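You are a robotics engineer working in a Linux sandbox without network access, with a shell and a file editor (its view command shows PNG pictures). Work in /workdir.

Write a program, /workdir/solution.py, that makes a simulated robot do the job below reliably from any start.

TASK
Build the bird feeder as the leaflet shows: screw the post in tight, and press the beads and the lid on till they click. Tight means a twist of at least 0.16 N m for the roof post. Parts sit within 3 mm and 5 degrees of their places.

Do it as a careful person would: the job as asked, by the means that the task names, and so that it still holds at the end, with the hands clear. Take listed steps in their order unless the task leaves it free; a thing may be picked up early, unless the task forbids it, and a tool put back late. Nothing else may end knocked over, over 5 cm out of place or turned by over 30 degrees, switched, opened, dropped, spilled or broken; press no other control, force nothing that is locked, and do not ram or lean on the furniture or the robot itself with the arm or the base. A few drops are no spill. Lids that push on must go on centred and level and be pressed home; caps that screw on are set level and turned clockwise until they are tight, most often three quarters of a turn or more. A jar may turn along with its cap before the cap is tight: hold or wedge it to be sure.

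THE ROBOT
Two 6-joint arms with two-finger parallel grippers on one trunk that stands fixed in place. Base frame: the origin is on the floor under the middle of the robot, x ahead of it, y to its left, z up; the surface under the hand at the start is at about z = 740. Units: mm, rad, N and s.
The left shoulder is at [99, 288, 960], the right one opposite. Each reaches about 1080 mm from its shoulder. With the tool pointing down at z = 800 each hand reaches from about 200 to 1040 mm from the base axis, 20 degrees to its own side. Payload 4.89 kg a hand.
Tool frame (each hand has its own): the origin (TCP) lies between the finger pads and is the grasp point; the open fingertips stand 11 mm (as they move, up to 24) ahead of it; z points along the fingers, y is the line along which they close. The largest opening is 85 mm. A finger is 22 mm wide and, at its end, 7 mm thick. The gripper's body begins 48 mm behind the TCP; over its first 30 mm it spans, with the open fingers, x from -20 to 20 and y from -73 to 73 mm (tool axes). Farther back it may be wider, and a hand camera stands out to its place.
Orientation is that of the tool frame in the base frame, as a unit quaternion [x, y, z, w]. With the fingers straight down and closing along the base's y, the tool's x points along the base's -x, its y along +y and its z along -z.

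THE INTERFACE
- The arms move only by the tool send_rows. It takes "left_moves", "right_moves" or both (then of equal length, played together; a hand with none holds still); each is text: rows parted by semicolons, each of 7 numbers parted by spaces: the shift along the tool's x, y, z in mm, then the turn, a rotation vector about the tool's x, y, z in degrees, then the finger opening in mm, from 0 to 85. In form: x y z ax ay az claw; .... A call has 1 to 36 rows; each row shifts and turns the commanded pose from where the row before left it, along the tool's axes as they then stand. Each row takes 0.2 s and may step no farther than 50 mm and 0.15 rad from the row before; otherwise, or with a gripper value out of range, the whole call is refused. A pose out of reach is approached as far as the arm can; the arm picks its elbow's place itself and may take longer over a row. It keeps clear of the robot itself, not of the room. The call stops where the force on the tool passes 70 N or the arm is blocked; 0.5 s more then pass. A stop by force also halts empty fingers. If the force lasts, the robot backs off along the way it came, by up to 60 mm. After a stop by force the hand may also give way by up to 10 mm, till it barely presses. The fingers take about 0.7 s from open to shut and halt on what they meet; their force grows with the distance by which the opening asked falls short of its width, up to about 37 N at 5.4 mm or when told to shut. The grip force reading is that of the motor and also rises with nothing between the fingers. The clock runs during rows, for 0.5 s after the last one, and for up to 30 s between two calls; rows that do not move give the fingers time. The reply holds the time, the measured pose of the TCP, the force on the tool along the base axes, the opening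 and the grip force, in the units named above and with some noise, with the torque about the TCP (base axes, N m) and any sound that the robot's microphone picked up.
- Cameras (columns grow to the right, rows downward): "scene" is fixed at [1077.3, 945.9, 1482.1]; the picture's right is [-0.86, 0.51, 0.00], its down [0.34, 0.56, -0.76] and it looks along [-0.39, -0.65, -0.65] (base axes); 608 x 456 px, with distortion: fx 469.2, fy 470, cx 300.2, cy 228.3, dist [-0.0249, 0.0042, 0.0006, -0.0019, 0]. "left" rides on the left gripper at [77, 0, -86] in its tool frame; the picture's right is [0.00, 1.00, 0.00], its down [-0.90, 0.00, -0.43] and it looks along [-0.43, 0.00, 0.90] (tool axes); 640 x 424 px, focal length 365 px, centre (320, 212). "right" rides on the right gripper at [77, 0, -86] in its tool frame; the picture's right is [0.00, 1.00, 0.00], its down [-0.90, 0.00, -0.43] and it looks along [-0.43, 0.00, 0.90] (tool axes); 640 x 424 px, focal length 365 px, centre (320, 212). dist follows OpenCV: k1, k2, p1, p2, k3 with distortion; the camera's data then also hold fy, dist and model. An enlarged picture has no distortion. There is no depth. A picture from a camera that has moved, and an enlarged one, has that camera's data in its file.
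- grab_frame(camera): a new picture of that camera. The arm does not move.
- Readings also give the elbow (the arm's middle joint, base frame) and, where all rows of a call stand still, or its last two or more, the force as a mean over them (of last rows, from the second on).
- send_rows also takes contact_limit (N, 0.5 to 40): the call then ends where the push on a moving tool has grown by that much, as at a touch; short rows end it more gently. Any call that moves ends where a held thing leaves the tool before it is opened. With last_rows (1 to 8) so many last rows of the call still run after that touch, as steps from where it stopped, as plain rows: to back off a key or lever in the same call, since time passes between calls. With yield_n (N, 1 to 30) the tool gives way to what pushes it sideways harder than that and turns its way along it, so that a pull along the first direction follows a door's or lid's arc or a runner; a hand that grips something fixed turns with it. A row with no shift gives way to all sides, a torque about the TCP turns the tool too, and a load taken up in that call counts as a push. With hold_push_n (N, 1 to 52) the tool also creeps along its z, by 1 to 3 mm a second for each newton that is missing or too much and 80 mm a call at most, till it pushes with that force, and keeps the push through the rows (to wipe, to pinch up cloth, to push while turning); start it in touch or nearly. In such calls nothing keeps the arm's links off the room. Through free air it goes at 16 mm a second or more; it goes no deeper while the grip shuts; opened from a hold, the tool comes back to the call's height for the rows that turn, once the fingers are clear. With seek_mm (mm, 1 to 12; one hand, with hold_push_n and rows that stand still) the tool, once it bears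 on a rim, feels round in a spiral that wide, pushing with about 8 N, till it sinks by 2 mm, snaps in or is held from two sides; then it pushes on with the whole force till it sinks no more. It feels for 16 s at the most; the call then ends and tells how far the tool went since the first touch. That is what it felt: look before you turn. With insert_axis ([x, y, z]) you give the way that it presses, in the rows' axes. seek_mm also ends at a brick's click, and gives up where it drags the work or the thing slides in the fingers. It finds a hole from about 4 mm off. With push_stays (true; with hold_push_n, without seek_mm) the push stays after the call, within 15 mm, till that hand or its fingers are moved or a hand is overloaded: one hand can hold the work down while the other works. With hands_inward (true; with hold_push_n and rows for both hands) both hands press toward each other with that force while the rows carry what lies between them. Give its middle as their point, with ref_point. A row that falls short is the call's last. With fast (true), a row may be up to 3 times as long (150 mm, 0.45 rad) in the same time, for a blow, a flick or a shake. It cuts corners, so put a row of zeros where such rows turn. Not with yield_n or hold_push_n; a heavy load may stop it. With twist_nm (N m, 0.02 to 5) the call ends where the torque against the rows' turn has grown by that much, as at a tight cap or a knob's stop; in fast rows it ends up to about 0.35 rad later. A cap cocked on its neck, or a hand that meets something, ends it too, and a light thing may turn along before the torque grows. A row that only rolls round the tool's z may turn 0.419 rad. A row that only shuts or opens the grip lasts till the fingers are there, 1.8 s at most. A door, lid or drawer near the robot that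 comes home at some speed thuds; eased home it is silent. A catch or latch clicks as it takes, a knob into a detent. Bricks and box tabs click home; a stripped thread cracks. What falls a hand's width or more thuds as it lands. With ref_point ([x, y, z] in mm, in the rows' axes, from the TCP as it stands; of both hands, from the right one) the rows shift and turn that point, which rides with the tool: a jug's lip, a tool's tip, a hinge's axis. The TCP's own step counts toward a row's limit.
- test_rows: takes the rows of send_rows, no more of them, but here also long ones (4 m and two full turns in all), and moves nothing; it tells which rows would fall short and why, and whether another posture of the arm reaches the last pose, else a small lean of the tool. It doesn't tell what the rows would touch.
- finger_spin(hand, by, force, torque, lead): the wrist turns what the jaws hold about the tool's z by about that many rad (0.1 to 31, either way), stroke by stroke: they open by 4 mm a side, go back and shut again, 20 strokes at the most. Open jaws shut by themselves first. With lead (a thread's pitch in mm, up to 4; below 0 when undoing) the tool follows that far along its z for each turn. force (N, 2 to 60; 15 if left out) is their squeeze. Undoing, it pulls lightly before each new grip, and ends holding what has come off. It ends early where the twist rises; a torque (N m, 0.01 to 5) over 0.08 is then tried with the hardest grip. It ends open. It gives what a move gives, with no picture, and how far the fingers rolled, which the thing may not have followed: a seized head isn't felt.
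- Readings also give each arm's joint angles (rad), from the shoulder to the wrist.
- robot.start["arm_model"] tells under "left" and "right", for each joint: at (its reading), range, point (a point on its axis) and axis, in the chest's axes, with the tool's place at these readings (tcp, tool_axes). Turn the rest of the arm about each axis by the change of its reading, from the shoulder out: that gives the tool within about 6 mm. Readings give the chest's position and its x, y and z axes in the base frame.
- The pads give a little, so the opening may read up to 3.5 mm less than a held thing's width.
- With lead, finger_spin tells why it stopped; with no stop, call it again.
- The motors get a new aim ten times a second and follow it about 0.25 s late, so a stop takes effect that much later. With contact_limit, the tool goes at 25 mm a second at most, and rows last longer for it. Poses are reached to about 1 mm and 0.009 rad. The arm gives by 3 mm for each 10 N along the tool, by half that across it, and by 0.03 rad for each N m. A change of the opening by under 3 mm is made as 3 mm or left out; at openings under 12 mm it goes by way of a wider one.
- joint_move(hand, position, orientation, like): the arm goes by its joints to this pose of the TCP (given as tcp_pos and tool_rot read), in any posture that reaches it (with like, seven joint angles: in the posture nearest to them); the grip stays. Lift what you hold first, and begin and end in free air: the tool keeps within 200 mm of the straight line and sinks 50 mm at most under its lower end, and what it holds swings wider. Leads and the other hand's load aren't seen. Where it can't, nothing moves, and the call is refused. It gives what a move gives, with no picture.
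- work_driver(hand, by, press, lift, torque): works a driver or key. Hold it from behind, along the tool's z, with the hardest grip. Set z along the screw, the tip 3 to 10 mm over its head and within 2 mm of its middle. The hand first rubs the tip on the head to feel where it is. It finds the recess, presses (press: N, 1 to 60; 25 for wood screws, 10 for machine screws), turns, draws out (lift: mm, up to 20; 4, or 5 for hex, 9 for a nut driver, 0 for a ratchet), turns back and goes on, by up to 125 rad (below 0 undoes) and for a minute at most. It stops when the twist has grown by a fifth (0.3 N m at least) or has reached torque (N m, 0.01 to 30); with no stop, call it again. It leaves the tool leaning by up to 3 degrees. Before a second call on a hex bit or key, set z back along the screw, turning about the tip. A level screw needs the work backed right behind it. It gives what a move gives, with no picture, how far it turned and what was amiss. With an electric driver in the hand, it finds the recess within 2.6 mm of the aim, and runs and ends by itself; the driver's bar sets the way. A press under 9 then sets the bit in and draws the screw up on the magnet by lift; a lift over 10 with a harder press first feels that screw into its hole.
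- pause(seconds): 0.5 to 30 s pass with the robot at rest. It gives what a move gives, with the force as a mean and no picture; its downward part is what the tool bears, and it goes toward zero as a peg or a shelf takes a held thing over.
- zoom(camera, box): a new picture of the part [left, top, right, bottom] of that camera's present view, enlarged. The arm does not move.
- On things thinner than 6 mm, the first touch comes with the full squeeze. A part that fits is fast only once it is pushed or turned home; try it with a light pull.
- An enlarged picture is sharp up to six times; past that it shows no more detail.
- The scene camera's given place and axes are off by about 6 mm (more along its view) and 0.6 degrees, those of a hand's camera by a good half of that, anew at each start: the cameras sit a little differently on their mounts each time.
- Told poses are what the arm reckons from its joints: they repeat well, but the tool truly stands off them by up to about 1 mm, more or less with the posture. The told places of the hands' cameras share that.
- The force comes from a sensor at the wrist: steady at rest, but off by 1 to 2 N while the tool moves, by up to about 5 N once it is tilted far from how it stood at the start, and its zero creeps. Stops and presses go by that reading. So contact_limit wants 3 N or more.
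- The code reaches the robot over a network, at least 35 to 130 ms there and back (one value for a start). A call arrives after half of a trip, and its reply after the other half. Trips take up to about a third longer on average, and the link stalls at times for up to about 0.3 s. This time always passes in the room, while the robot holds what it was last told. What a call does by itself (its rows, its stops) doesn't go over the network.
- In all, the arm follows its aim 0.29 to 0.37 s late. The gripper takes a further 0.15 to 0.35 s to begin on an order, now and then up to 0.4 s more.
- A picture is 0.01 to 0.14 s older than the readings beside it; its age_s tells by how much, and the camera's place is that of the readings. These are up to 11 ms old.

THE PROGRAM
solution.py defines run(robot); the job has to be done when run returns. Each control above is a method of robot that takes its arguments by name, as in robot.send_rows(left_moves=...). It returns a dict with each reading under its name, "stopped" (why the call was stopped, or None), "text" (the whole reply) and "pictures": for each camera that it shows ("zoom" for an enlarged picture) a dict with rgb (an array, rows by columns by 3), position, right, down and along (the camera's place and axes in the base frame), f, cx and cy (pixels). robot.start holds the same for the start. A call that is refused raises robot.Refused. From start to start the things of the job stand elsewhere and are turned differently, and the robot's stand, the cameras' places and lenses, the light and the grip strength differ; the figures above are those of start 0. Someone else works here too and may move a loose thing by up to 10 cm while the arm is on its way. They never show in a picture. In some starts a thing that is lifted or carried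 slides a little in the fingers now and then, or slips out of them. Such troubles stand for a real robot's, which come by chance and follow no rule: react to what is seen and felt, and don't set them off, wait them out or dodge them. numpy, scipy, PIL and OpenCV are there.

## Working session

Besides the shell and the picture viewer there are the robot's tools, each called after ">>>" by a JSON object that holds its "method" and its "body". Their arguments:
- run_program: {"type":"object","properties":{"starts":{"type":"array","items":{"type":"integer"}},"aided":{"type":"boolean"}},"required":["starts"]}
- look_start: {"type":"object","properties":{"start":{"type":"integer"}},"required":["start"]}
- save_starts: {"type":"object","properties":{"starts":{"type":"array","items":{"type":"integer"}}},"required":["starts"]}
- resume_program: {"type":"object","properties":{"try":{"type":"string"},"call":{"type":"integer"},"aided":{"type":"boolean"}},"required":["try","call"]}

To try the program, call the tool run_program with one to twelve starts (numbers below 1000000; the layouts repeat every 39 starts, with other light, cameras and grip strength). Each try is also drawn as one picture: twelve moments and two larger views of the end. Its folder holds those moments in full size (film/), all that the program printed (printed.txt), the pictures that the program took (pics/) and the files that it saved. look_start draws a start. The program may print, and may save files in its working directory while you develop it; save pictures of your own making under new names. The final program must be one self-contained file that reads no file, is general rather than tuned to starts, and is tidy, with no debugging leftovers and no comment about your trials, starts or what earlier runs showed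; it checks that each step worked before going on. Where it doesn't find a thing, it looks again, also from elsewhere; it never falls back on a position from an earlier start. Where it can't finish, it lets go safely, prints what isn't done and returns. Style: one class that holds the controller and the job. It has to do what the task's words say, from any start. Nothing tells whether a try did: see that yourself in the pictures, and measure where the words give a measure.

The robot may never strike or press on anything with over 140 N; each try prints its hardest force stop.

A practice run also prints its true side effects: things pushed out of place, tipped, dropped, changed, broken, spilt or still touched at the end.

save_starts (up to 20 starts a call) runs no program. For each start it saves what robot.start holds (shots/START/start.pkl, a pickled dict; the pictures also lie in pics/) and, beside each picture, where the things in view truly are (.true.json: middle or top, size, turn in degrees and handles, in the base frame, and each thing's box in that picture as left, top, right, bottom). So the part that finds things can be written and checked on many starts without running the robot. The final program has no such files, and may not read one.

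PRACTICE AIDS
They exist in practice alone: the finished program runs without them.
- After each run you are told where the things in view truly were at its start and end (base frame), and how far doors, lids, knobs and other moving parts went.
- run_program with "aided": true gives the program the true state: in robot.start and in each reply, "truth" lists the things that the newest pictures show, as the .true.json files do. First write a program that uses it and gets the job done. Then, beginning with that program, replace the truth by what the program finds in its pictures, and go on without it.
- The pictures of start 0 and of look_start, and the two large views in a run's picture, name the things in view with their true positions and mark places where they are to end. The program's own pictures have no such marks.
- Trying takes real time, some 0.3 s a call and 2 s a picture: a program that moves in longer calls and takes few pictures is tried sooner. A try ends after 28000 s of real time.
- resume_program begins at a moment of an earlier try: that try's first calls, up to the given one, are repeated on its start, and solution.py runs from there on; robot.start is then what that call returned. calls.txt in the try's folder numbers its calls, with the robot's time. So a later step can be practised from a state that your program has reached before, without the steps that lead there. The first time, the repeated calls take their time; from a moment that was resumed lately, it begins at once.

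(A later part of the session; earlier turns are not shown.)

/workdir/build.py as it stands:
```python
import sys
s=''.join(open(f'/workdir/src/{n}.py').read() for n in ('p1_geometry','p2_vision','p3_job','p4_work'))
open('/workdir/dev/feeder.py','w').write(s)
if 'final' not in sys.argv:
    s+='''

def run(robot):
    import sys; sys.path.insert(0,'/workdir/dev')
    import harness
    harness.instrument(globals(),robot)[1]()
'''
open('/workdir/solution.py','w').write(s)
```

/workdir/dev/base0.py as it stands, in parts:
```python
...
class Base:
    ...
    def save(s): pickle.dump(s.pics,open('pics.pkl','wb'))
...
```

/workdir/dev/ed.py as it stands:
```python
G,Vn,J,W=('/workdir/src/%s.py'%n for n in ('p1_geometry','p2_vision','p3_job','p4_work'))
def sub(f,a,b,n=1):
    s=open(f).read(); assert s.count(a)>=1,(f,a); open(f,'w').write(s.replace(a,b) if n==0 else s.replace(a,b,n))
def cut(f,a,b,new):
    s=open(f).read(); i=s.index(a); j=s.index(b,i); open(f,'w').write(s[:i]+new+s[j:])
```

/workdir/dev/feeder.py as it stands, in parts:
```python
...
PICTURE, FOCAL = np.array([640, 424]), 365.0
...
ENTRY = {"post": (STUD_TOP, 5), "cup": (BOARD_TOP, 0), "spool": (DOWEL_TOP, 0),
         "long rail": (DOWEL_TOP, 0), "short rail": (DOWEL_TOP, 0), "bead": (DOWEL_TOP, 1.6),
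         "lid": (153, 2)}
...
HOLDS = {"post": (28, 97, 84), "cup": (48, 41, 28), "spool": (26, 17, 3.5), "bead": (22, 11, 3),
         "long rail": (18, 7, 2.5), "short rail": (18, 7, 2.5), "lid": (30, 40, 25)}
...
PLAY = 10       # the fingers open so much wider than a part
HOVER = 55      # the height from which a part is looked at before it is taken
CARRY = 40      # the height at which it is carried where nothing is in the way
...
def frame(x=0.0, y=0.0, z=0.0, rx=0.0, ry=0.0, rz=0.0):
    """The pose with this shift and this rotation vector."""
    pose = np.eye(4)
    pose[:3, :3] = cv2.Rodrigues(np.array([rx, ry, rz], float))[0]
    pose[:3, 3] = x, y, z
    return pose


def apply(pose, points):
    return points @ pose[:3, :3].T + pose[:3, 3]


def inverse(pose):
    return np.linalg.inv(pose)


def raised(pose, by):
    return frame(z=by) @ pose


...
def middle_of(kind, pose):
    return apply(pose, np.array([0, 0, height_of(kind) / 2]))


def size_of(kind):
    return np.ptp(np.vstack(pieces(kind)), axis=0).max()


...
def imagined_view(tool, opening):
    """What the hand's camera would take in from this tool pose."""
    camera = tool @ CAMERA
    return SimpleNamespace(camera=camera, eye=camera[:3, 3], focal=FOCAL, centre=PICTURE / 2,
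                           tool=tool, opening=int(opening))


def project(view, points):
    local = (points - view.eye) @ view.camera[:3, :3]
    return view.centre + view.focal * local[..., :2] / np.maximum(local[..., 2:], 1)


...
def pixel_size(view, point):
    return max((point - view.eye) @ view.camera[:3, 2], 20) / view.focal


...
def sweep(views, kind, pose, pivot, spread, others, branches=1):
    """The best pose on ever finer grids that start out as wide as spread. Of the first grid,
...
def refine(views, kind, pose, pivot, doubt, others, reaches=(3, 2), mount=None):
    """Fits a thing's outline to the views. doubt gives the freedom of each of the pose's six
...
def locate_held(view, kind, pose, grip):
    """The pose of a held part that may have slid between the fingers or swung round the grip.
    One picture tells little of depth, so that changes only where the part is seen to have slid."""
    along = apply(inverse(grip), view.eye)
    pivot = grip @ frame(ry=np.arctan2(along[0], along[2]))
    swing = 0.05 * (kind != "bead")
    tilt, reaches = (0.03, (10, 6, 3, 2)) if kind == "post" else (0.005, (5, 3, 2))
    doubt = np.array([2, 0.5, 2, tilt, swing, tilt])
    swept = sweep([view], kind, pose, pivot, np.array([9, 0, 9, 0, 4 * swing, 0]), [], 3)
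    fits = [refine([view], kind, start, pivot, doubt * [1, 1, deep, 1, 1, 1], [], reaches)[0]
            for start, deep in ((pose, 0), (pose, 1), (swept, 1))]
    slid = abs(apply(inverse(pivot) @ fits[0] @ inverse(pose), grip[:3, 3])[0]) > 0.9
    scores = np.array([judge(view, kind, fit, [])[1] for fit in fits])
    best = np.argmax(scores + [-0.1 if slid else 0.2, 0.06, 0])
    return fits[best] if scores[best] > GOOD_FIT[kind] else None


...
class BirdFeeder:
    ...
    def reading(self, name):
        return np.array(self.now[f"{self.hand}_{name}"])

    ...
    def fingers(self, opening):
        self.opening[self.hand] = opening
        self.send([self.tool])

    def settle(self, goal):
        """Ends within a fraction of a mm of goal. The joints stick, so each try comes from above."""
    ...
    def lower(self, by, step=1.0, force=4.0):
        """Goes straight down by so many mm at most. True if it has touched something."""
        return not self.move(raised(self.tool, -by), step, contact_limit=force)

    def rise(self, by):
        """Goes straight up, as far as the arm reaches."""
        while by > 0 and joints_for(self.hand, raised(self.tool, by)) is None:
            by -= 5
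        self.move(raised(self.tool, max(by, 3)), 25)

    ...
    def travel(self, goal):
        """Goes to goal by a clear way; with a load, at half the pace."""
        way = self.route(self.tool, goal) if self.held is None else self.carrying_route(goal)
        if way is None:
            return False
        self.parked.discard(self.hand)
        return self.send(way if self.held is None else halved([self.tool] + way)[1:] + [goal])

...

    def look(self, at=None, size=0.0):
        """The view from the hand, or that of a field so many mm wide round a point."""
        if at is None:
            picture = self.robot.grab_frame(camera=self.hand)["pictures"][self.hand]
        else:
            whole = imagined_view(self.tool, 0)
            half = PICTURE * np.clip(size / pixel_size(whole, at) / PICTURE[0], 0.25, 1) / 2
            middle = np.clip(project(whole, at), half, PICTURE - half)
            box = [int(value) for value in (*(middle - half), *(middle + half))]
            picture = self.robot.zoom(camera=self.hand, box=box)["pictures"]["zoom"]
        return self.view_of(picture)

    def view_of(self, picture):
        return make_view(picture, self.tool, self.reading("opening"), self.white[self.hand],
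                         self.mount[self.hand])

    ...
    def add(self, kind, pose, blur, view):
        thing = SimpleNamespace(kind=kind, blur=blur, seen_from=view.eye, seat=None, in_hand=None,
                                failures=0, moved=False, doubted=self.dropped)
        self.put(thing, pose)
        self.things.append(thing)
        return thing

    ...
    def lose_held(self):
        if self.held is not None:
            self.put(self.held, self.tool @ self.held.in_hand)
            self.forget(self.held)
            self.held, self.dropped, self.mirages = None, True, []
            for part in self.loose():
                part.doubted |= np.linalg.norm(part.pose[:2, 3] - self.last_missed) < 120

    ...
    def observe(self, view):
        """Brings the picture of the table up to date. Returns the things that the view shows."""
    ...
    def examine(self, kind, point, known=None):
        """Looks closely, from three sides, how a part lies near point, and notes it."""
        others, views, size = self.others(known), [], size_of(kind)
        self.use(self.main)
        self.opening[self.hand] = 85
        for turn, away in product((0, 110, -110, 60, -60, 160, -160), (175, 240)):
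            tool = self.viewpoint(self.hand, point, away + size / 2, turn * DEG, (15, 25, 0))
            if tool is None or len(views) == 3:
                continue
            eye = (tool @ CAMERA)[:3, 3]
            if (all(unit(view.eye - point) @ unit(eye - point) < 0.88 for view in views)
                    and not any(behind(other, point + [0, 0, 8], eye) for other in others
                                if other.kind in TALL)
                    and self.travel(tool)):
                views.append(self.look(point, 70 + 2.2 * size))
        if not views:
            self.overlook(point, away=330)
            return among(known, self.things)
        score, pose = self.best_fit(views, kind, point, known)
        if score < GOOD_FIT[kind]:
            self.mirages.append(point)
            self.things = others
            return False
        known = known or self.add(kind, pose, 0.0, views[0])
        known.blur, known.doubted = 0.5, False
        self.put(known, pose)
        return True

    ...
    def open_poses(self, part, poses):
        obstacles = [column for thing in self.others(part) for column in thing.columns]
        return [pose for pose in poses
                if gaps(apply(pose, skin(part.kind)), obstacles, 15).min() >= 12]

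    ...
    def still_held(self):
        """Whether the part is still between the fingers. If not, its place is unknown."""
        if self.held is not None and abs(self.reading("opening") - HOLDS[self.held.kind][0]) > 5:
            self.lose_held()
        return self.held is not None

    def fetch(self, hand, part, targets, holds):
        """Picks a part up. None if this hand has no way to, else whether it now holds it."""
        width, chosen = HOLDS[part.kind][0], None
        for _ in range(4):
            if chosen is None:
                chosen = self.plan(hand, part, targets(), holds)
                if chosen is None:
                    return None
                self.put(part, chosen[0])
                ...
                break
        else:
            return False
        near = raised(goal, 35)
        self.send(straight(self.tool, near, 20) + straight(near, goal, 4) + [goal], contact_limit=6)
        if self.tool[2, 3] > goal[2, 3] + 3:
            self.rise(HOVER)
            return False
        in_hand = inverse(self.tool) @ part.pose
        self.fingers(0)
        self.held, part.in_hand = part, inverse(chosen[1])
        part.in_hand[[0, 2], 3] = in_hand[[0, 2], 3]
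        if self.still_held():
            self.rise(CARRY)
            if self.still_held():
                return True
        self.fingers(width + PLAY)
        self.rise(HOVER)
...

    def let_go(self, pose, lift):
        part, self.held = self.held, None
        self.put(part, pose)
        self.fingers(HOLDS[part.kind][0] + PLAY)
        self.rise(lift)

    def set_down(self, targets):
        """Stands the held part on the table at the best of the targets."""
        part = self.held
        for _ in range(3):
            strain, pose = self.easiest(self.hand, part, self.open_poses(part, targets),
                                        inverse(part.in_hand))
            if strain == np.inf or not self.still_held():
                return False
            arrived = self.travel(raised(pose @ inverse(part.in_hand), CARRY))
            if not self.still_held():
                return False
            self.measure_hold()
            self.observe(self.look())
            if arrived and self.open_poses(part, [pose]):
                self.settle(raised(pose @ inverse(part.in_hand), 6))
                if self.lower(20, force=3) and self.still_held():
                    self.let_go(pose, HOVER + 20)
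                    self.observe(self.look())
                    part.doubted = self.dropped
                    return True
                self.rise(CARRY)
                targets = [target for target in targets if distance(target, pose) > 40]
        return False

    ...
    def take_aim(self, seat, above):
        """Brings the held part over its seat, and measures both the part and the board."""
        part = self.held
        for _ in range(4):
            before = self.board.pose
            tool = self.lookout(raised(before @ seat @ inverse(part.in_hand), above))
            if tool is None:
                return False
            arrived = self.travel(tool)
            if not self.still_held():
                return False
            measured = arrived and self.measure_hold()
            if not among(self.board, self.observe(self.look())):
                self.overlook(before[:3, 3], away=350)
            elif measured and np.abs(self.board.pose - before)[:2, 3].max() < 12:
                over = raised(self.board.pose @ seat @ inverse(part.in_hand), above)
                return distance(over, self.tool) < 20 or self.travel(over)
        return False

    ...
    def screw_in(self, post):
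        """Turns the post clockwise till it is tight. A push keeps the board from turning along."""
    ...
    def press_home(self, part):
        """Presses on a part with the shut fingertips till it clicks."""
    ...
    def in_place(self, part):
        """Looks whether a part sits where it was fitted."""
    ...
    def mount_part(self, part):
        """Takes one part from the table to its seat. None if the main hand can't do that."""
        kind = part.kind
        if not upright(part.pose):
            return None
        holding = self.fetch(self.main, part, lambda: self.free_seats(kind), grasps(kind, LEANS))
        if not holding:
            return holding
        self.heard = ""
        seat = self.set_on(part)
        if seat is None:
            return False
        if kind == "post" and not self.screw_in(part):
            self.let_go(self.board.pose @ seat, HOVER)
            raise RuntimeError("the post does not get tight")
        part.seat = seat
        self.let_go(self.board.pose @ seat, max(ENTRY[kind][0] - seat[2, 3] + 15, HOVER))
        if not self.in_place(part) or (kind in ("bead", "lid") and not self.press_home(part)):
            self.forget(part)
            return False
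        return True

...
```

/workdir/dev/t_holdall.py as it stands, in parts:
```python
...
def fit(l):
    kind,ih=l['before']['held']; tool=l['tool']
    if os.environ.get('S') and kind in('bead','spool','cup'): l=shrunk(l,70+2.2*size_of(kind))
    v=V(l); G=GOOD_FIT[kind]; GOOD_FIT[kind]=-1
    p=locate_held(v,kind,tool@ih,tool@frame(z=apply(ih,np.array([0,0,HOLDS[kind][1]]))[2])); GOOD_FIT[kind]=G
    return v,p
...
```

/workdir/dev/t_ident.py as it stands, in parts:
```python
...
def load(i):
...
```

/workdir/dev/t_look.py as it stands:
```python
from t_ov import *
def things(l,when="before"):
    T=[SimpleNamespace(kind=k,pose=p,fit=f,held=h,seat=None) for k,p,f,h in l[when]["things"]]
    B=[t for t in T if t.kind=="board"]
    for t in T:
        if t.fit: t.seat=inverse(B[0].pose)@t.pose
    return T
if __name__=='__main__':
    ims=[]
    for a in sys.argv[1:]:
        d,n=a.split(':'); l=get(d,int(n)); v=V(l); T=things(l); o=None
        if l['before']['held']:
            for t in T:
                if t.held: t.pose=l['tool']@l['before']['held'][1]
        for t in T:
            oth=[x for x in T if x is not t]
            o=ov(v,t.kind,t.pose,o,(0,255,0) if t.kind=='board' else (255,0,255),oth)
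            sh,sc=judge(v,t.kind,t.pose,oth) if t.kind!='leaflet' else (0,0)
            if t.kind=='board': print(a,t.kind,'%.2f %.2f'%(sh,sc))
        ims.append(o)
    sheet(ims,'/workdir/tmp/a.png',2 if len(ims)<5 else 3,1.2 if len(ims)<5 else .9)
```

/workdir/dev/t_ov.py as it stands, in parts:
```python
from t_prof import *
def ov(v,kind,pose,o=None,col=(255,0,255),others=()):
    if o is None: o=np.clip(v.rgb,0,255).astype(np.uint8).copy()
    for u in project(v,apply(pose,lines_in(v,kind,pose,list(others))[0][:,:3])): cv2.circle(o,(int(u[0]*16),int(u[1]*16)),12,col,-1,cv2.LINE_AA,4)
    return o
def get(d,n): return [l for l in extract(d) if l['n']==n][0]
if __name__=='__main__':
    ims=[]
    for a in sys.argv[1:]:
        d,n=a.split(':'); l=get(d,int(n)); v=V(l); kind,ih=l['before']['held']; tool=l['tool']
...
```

```bash
cd /workdir/dev; cat harness.py; cat at.py; cat summ.py
```

```text
import pickle, time, traceback, functools, os
import numpy as np
def fmt(v):
    if isinstance(v,np.ndarray) and v.shape==(4,4):
        t=np.degrees(np.arccos(np.clip(v[2,2],-1,1)))
        return '<%.1f %.1f %.1f y%.1f t%.1f>'%(*v[:3,3],np.degrees(np.arctan2(v[1,1],v[0,1]))-90,t)
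    if isinstance(v,np.ndarray): return str(v.round(2).tolist()) if v.size<12 else 'arr'
    if hasattr(v,'kind'): return v.kind+fmt(v.pose)
    if isinstance(v,(list,tuple)): return '['+','.join(fmt(x) for x in v)+']' if len(v)<4 else '[%d]'%len(v)
    if isinstance(v,(float,np.floating)): return '%.2f'%v
    if hasattr(v,'camera'): return 'view'
    if callable(v): return 'f'
    return str(v)
class Rec:
    def __init__(s,robot,log):
        s.r=robot; s.start=robot.start; s.Refused=robot.Refused; s.calls=[]; s.log=log
    def __getattr__(s,n):
        def f(**kw):
            r=getattr(s.r,n)(**kw); s.calls.append((n,kw,r))
            if 'time' in r and n=='send_rows':
                h='left' if 'left_moves' in kw else 'right'
                ex=[l for l in r['text'].split('\n') if not l.startswith(('left_','right_','chest','time')) and 'joints allow' not in l]
                s.log('#%d %s t%.0f n%d %s p%s F%s T%s o%.1f %s'%(len(s.calls),h[0],r['time'],kw[h+'_moves'].count(';')+1,{k:v for k,v in kw.items() if 'moves' not in k} or '',r[h+'_tcp_pos'],r[h+'_ft_force'],r[h+'_torque'][2],r[h+'_opening'],' | '.join(ex)[:400]))
            else: s.log('#%d %s'%(len(s.calls),n))
            return r
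        return f
class Replay:
    class Refused(Exception): pass
        s.start,s.calls=pickle.load(open(path,'rb')); s.i=0
        p=path.replace('calls.pkl','resumed.pkl'); s.state=pickle.load(open(p,'rb')) if os.path.exists(p) else None
    def __getattr__(s,n):
        def f(**kw):
            if s.i>=len(s.calls): raise SystemExit('end of record')
            m,k,r=s.calls[s.i]; s.i+=1
            if m!=n or set(k)!=set(kw): raise SystemExit('diverged at %d: %s %s'%(s.i,m,n))
            return r
        return f
TRACED='tip_over nudge examine find_fallen get_bearings search overlook calibrate do_step mount_part fetch plan rearrange set_down set_on take_aim measure_hold screw_in press_home in_place put_away make_way lose_held add forget park'.split()
def instrument(G,robot,logname='log.txt',save=True):
    f=open(logname,'w'); depth=[0]
    def log(*a): print(' '*depth[0]+' '.join(map(str,a)),file=f,flush=True)
    C=G['BirdFeeder']; rec=Rec(robot,log)
    class D(C): pass
    def wrap(n):
        m=getattr(C,n)
        def g(self,*a,**k):
            log('>'+n,*[fmt(x) for x in a]); depth[0]+=1; t=time.process_time()
            before=self.held.in_hand.copy() if n=='measure_hold' else None
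            try: r=m(self,*a,**k)
            finally: depth[0]-=1
            ex=''
            if n=='measure_hold':
                d=self.held.in_hand; ex='%s d%s rot%s'%(self.held.kind,(d[:3,3]-before[:3,3]).round(2).tolist(),np.degrees(G['turn_of'](d@np.linalg.inv(before))).round(1).tolist())
            if n=='calibrate': ex=fmt(self.mount[self.hand]*[1,1,1,57.3,57.3,57.3,100])+fmt(a[0])
            if n=='examine' and r:
                p=a[2] if len(a)>2 and a[2] else self.things[-1]; ex='#%d %s %s t%.0f'%(len(rec.calls),p.kind,G['middle_of'](p.kind,p.pose).round().astype(int).tolist(),np.degrees(np.arccos(min(p.pose[2,2],1))))
            if n in('take_aim','in_place'): ex=fmt(self.board)
            if n=='get_bearings': ex='\n'.join([' ']+['   T '+fmt(t)+' %.2f'%t.blur for t in self.things])
            if n not in('add','forget','park','overlook'): log('<'+n,fmt(r),ex or '#%d'%len(rec.calls),'(%.1fs)'%(time.process_time()-t))
            return r
        setattr(D,n,g)
    for n in TRACED:
        if hasattr(C,n): wrap(n)
    L=[]
    def state(s): return dict(things=[(t.kind,t.pose.copy(),t.seat is not None,t is s.held) for t in s.things],held=s.held and (s.held.kind,s.held.in_hand.copy()))
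    def view_of(s,p):
        import sys
        if L: L[-1]['after']=state(s)
        L.append(dict(n=len(rec.calls),picture=p,tool=s.tool,opening=s.reading('opening'),white=s.white[s.hand],mount=s.mount[s.hand].copy(),hand=s.hand,by=sys._getframe(2).f_code.co_name,before=state(s)))
        return C.view_of(s,p)
    D.view_of=view_of
    st=robot.state if isinstance(robot,Replay) else None
    if not isinstance(robot,Replay) and robot.start['time']>0:
        st=pickle.load(open('/workdir/tmp/resume.pkl','rb')); pickle.dump(st,open('resumed.pkl','wb'))
    if st:
        import types
        rec.start=dict(robot.start,pictures={h:dict(rgb=np.zeros((9,9,3),np.uint8)) for h in('left','right')})
    job=D(rec); job.log=log
    if st: job.__dict__.update(st); job.get_bearings=lambda:None
    if os.path.exists('/workdir/dev/hook.py'): exec(open('/workdir/dev/hook.py').read(),dict(G,job=job,D=D,C=C,log=log,robot=rec))
    def go():
        try: job.build()
        except Exception:
            import sys; log(traceback.format_exc()); sys.tracebacklimit=0; raise
        finally:
            log('END cpu %.0f'%time.process_time())
            if save:
                pickle.dump((robot.start,rec.calls),open('calls.pkl','wb'))
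                L[-1]['after']=state(job)
                pickle.dump([{k:v for k,v in l.items() if k!='picture'} for l in L],open('states.pkl','wb'))
    return job,go
"""job_at(run, n): the controller as it stood after look n of that run, with the present code"""
from t_look import *
def job_at(d,n,when='after'):
    start,calls=pickle.load(open(f'/workdir/runs/{d}/calls.pkl','rb'))
    L=extract(d); l=[l for l in L if l['n']<=n][-1]
    j=BirdFeeder(SimpleNamespace(start=start))
    for _,_,r in calls[:n]:
        if 'left_tcp_pos' in r: j.now.update(r)
    def load(st):
        j.things=[]
        for k,p,f,h in st['things']:
            t=j.add(k,p,0.5,SimpleNamespace(eye=np.zeros(3)))
            if k=='board': j.board=t
            if k=='leaflet': j.leaflet=t
            t.f=f
            if h: j.held=t; t.in_hand=st['held'][1]
        for t in j.things:
            if t.f: t.seat=inverse(j.board.pose)@t.pose
    first=[x for x in L if x['by']=='calibrate'][0]
    load(first['before']); j.held=None
    j.worktop=np.vstack([apply(t.pose,pieces(t.kind)[0])[:,:2] for t in j.things if t.kind not in ('post','lid','leaflet')])
    load(l[when]); j.hand=l['hand']; j.main=first['hand']; j.calibrated={j.main}; j.mount[j.hand]=l['mount']
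    return j
import sys,re,glob
for d in sorted(sum((glob.glob(f'/workdir/runs/{a}*') for a in sys.argv[1:]),[])):
    L=open(d+'/log.txt').read().split('\n'); ev=[]; kind=''; n=''; lastT=''
    for l in L:
        s=l.strip()
        m=re.match(r'#(\d+)',s)
        if m: n=m.group(1)
        if s.startswith('>mount_part'): kind=s[12:].split('<')[0]
        m=re.search(r' T(-?[\d.]+) o',s)
        if m: lastT=m.group(1)
        if s.startswith('<screw_in'): ev.append(f'screw#{n} T{lastT} {s.split()[1]}')
        if 'left the tool' in s: ev.append(f'DROP {kind}#{n}')
        elif 'thud' in s or 'crack' in s: ev.append(f'NOISE#{n}')
        if 'seek_mm' in s:
            m=re.search(r'touch: (\[.*?\])',s); ev.append(f'seek {kind}#{n}'+(m.group(1).replace(' ','') if m else '')+('' if 'it sank' in s else ' '+s.split('hand): ')[-1][:40]))
        elif 'stopped in' in s and 'left the tool' not in s and 'changed by as much' not in s and 'twist' not in s and 'torque' not in s: ev.append(f'STOP#{n} '+s.split('hand): ')[-1][:40])
        m=re.match(r'<(fetch|take_aim|measure_hold|in_place|press_home|set_down|calibrate|search|set_on|screw_in) (False|None)',s)
        if m: ev.append(f'{m.group(1)}={m.group(2)} {kind}#{n}')
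        if s.startswith('>rearrange'): ev.append('rearr '+s[11:].split('<')[0]+'#'+n)
        if 'Traceback' in s: ev.append('CRASH')
    print(d.split('/')[-1],L[-2],'|','; '.join(ev),'|',open(d+'/printed.txt').read().strip()[:100])
```

```bash
cd /workdir/dev; cat > e1.py <<'EOF'
from ed import *
cut(Vn,'''    tilt, reaches = (0.03, (10, 6, 3, 2))''','''    slid = abs(''','''    tilt, reaches = (0.03, (10, 6, 3, 2)) if kind == "post" else (0.005, (5, 3, 2))
    doubt = np.array([2, 0.5, 2, tilt, swing, tilt])
    near = sweep([view], kind, pose, pivot, np.array([1.5, 1.5, 0, 0, 0, 0]), [])
    far = sweep([view], kind, near, pivot, np.array([9, 0, 9, 0, 4 * swing, 0]), [], 3)
    fits = [refine([view], kind, start, pivot, doubt * [1, 1, deep, 1, 1, 1], [], reaches)[0]
            for start, deep in ((near, 0), (near, 1), (far, 1))]
''')
EOF
python3 e1.py; cd ..; python3 build.py; cd dev; time S=1 python3 t_holdall.py y 031 030 021
```

```text
post       n73 score p0/5/50 [0.43 0.47 0.64] low 0 | |d| p50 [0.38 1.33 0.4 ] p95 [1.4 2.8 3.8] []
cup        n49 score p0/5/50 [0.4  0.59 0.71] low 0 | |d| p50 [0.41 0.37 0.34] p95 [1.7 0.8 1.8] []
spool      n122 score p0/5/50 [0.43 0.58 0.73] low 0 | |d| p50 [0.28 0.42 0.19] p95 [2.2 1.2 1.3] []
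long rail  n48 score p0/5/50 [0.68 0.73 0.87] low 0 | |d| p50 [0.22 0.29 0.27] p95 [1.  0.8 0.8] []
short rail n52 score p0/5/50 [0.64 0.67 0.77] low 0 | |d| p50 [0.27 0.35 0.28] p95 [0.6 0.8 2.6] []
bead       n146 score p0/5/50 [0.52 0.55 0.63] low 0 | |d| p50 [0.19 0.64 0.14] p95 [0.6 1.3 0.4] []
lid        n26 score p0/5/50 [0.59 0.6  0.66] low 0 | |d| p50 [0.27 0.17 0.28] p95 [1.3 0.8 3.7] []
real	0m52.638s
user	1m36.673s
sys	0m3.000s
```

```bash
cd /workdir/dev; cat > t_hs.py <<'EOF'
from t_holdall import *
R=pickle.load(open(f'/workdir/tmp/hold_{sys.argv[1]}.pkl','rb'))
sel=sorted([r for r in R if r[2] in('spool','bead','cup')],key=lambda r:r[3])[:6]+sorted([r for r in R if r[2] in('spool','bead','cup')],key=lambda r:-np.linalg.norm(r[4]))[:6]
ims=[]
for r in sel:
    l=get(r[0],r[1]); kind,ih=l['before']['held']; v,p=fit(l)
    print(r[0],r[1],kind,'%.2f'%r[3],r[4].round(1),r[5].round(1),l['opening'])
    ims.append(ov(v,kind,p,ov(v,kind,l['tool']@ih,col=(0,255,0)))[62:362,170:470].copy())
import cv2
rows=[np.hstack(ims[i:i+4]) for i in range(0,12,4)]
from PIL import Image
Image.fromarray(np.vstack(rows).astype(np.uint8)).save('/workdir/tmp/a.png')
EOF
S=1 python3 t_hs.py y; grep -n "def ov" -A12 t_look.py
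```

```text
031_start18 134 cup 0.40 [0.2 0.9 0.3] [ 0.  -0.2 -0. ] 46.9
031_start19 131 cup 0.42 [0.5 0.6 1.2] [-0.2 -0.3  0.1] 47.1
031_start15 185 spool 0.43 [0.1 0.2 0.1] [-0.  -0.1 -0. ] 24.0
031_start15 171 spool 0.43 [-0.  0. -0.] [ 0.  0. -0.] 24.0
031_start15 182 spool 0.44 [0.2 0.6 0.2] [ 0.  -0.1 -0. ] 24.0
021_start9 434 bead 0.52 [0.1 0.3 0.1] [0. 0. 0.] 21.2
031_start15 160 spool 0.64 [  6.7   0.5 -12.7] [0.1 0.1 0. ] 24.0
031_start15 194 spool 0.83 [  6.9  -0.5 -12.5] [0.  0.1 0. ] 24.0
021_start9 261 cup 0.73 [-3.4  0.4 -5.3] [ 0.  -2.4 -0. ] 46.4
031_start8 112 cup 0.71 [-3.3  0.8 -5.2] [-0.1 -3.   0. ] 46.5
031_start2 162 spool 0.66 [ 3.9 -0.4  0.3] [-0.  -0.1  0. ] 24.4
031_start8 154 spool 0.82 [ 2.4  0.4 -2.6] [-0.   0.6 -0. ] 24.1
```

View /workdir/tmp/a.png

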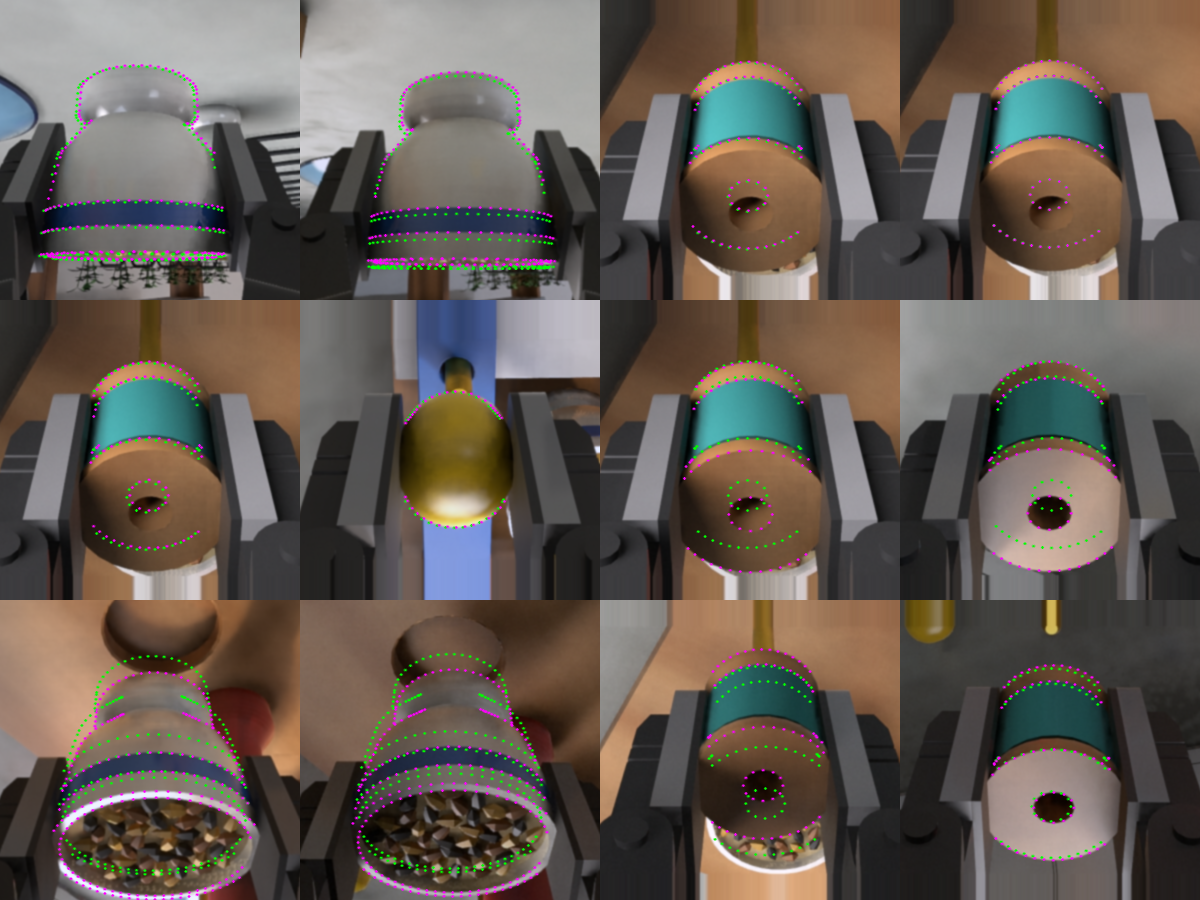

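```bash
cd /workdir/dev; cat > e2.py <<'EOF'
from ed import *
cut(J,'''    def look(self, at=None, size=0.0):''','''    def view_of(''','''    def look(self):
        return self.view_of(self.robot.grab_frame(camera=self.hand)["pictures"][self.hand])

    def look_closely(self, kind, point):
        """An enlarged view of a part at this point, if it is small enough for that."""
        whole = imagined_view(self.tool, 0)
        share = (70 + 2.2 * size_of(kind)) / pixel_size(whole, point) / PICTURE[0]
        if share > 0.95:
            return self.look()
        half = PICTURE * max(share, 0.25) / 2
        middle = np.clip(project(whole, point), half, PICTURE - half)
        box = [int(value) for value in (*(middle - half), *(middle + half))]
        return self.view_of(self.robot.zoom(camera=self.hand, box=box)["pictures"]["zoom"])

''')
sub(J,'views.append(self.look(point, 70 + 2.2 * size))','views.append(self.look_closely(kind, point))')
sub(J,'''in_hand=None,
                                failures=0, moved=False, doubted=self.dropped)''','''in_hand=None,
                                as_taken=None, failures=0, moved=False, doubted=self.dropped)''')
cut(W,'''        if self.held is not None and abs(self.reading("opening")''','''    def fetch(''','''        if self.reading("opening") < 4:
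            self.lose_held()
        return self.held is not None

    def well_held(self):
        """Whether the fingers have the part where it is as wide as it should be."""
        return self.still_held() and abs(self.reading("opening") - HOLDS[self.held.kind][0]) < 5

''')
cut(W,'''        in_hand = inverse(self.tool) @ part.pose
''','''    def let_go(''','''        part.as_taken = part.in_hand = inverse(chosen[1])
        part.in_hand[[0, 2], 3] = (inverse(self.tool) @ part.pose)[[0, 2], 3]
        self.fingers(0)
        self.held = part
        if not self.well_held():
            self.lose_held()
            self.fingers(width + PLAY)
        self.rise(CARRY)
        return self.well_held()

    def measure_hold(self):
        """Sees how the held part lies in the fingers. False if that is not clear."""
        part, tool = self.held, self.tool
        pose = tool @ part.as_taken
        view = self.look_closely(part.kind, middle_of(part.kind, pose))
        grip = tool @ frame(z=apply(part.as_taken, np.array([0, 0, HOLDS[part.kind][1]]))[2])
        pose = locate_held(view, part.kind, pose, grip)
        if pose is not None:
            part.in_hand = inverse(tool) @ pose
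        return pose is not None

''')
sub(W,'''            self.measure_hold()
            self.observe(self.look())
            if arrived and self.open_poses(part, [pose]):
                self.settle(raised(pose @ inverse(part.in_hand), 6))
                if self.lower(20, force=3) and self.still_held():''','''            above = 6 if self.well_held() and self.measure_hold() else CARRY
            self.observe(self.look())
            if arrived and self.open_poses(part, [pose]):
                self.settle(raised(pose @ inverse(part.in_hand), above))
                if self.lower(above + 14, force=3) and self.still_held():''')
sub(W,'''            arrived = self.travel(tool)
            if not self.still_held():''','''            arrived = self.travel(tool)
            if not self.well_held():''')
sub(W,'''contact_limit=force)
                if not self.still_held():
                    return None''','''contact_limit=force)
                if not self.still_held():
                    return None''')
sub(W,'''        if kind == "post" and not self.screw_in(part):
            self.let_go(self.board.pose @ seat, HOVER)
            raise RuntimeError("the post does not get tight")
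        part.seat = seat
        self.let_go(self.board.pose @ seat, max(ENTRY[kind][0] - seat[2, 3] + 15, HOVER))
        if not self.in_place(part) or (kind in ("bead", "lid") and not self.press_home(part)):
''','''        loose = kind == "post" and not self.screw_in(part)
        if not self.still_held():
            self.rise(HOVER)
            return False
        self.let_go(self.board.pose @ seat, max(ENTRY[kind][0] - seat[2, 3] + 15, HOVER))
        if loose:
            raise RuntimeError("the post does not get tight")
        part.seat = seat
        if not self.in_place(part) or (kind in ("bead", "lid") and not self.press_home(part)):
''')
EOF
python3 e2.py; cd ..; python3 build.py; grep -n "_getframe" dev/*.py; grep -n "'by'" dev/*.py | head
```

```text
dev/extract.py:20:            L.append(dict(n=r.i,picture=p,tool=s.tool,opening=s.reading('opening'),white=s.white[s.hand],mount=s.mount[s.hand].copy(),hand=s.hand,by=sys._getframe(2).f_code.co_name,before=state(s),run=d))
dev/harness.py:70:        L.append(dict(n=len(rec.calls),picture=p,tool=s.tool,opening=s.reading('opening'),white=s.white[s.hand],mount=s.mount[s.hand].copy(),hand=s.hand,by=sys._getframe(2).f_code.co_name,before=state(s)))
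dev/at.py:19:    first=[x for x in L if x['by']=='calibrate'][0]
dev/t_bead.py:4:L=[l for l in extract('018_start0') if l['by']=='measure_hold' and l['before']['held'][0]=='bead']
dev/t_bead2.py:3:L=[l for l in extract('018_start0') if l['by']=='measure_hold' and l['before']['held'][0]=='bead']
dev/t_board.py:14:        if l['by'] not in('take_aim','in_place','overlook') or not any(k=='board' for k,*_ in l['before']['things']) or not l['mount'].any(): continue
dev/t_board.py:15:        T,B=full(l); key=(l['by'],sum(t.fit for t in T))
dev/t_board.py:16:        if key==last or (l['by']!='take_aim' and rng.random()<.7): continue
dev/t_held.py:5:    L=[l for l in extract(d) if l['by']=='measure_hold']; last=None
dev/t_held2.py:5:        if l['by']!='measure_hold' or L[i-1]['before']['held']: continue
dev/t_holdall.py:22:        if l['by']=='measure_hold':
dev/t_prof.py:10:        l=[l for l in extract(d) if l['by']=='measure_hold' and l['before']['held'][0]==kind][0]
```

```bash
cd /workdir/dev; cat > e3.py <<'EOF'
from ed import *
sub(W,'''        if not self.well_held():
            self.lose_held()
            self.fingers(width + PLAY)
        self.rise(CARRY)
        return self.well_held()
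''','''        if self.well_held():
            self.rise(CARRY)
            if self.still_held():
                return self.well_held()
        self.lose_held()
        self.fingers(width + PLAY)
        self.rise(HOVER)
        return False
''')
sub('/workdir/dev/harness.py',"by=sys._getframe(2).f_code.co_name","by=[n for n in (sys._getframe(k).f_code.co_name for k in (2,3)) if n!='look_closely'][0]")
EOF
python3 e3.py; cd ..; python3 build.py; python3 -c "import ast;ast.parse(open('solution.py').read())"; ls dev/hook.py
```

```text
ls: cannot access 'dev/hook.py': No such file or directory
```

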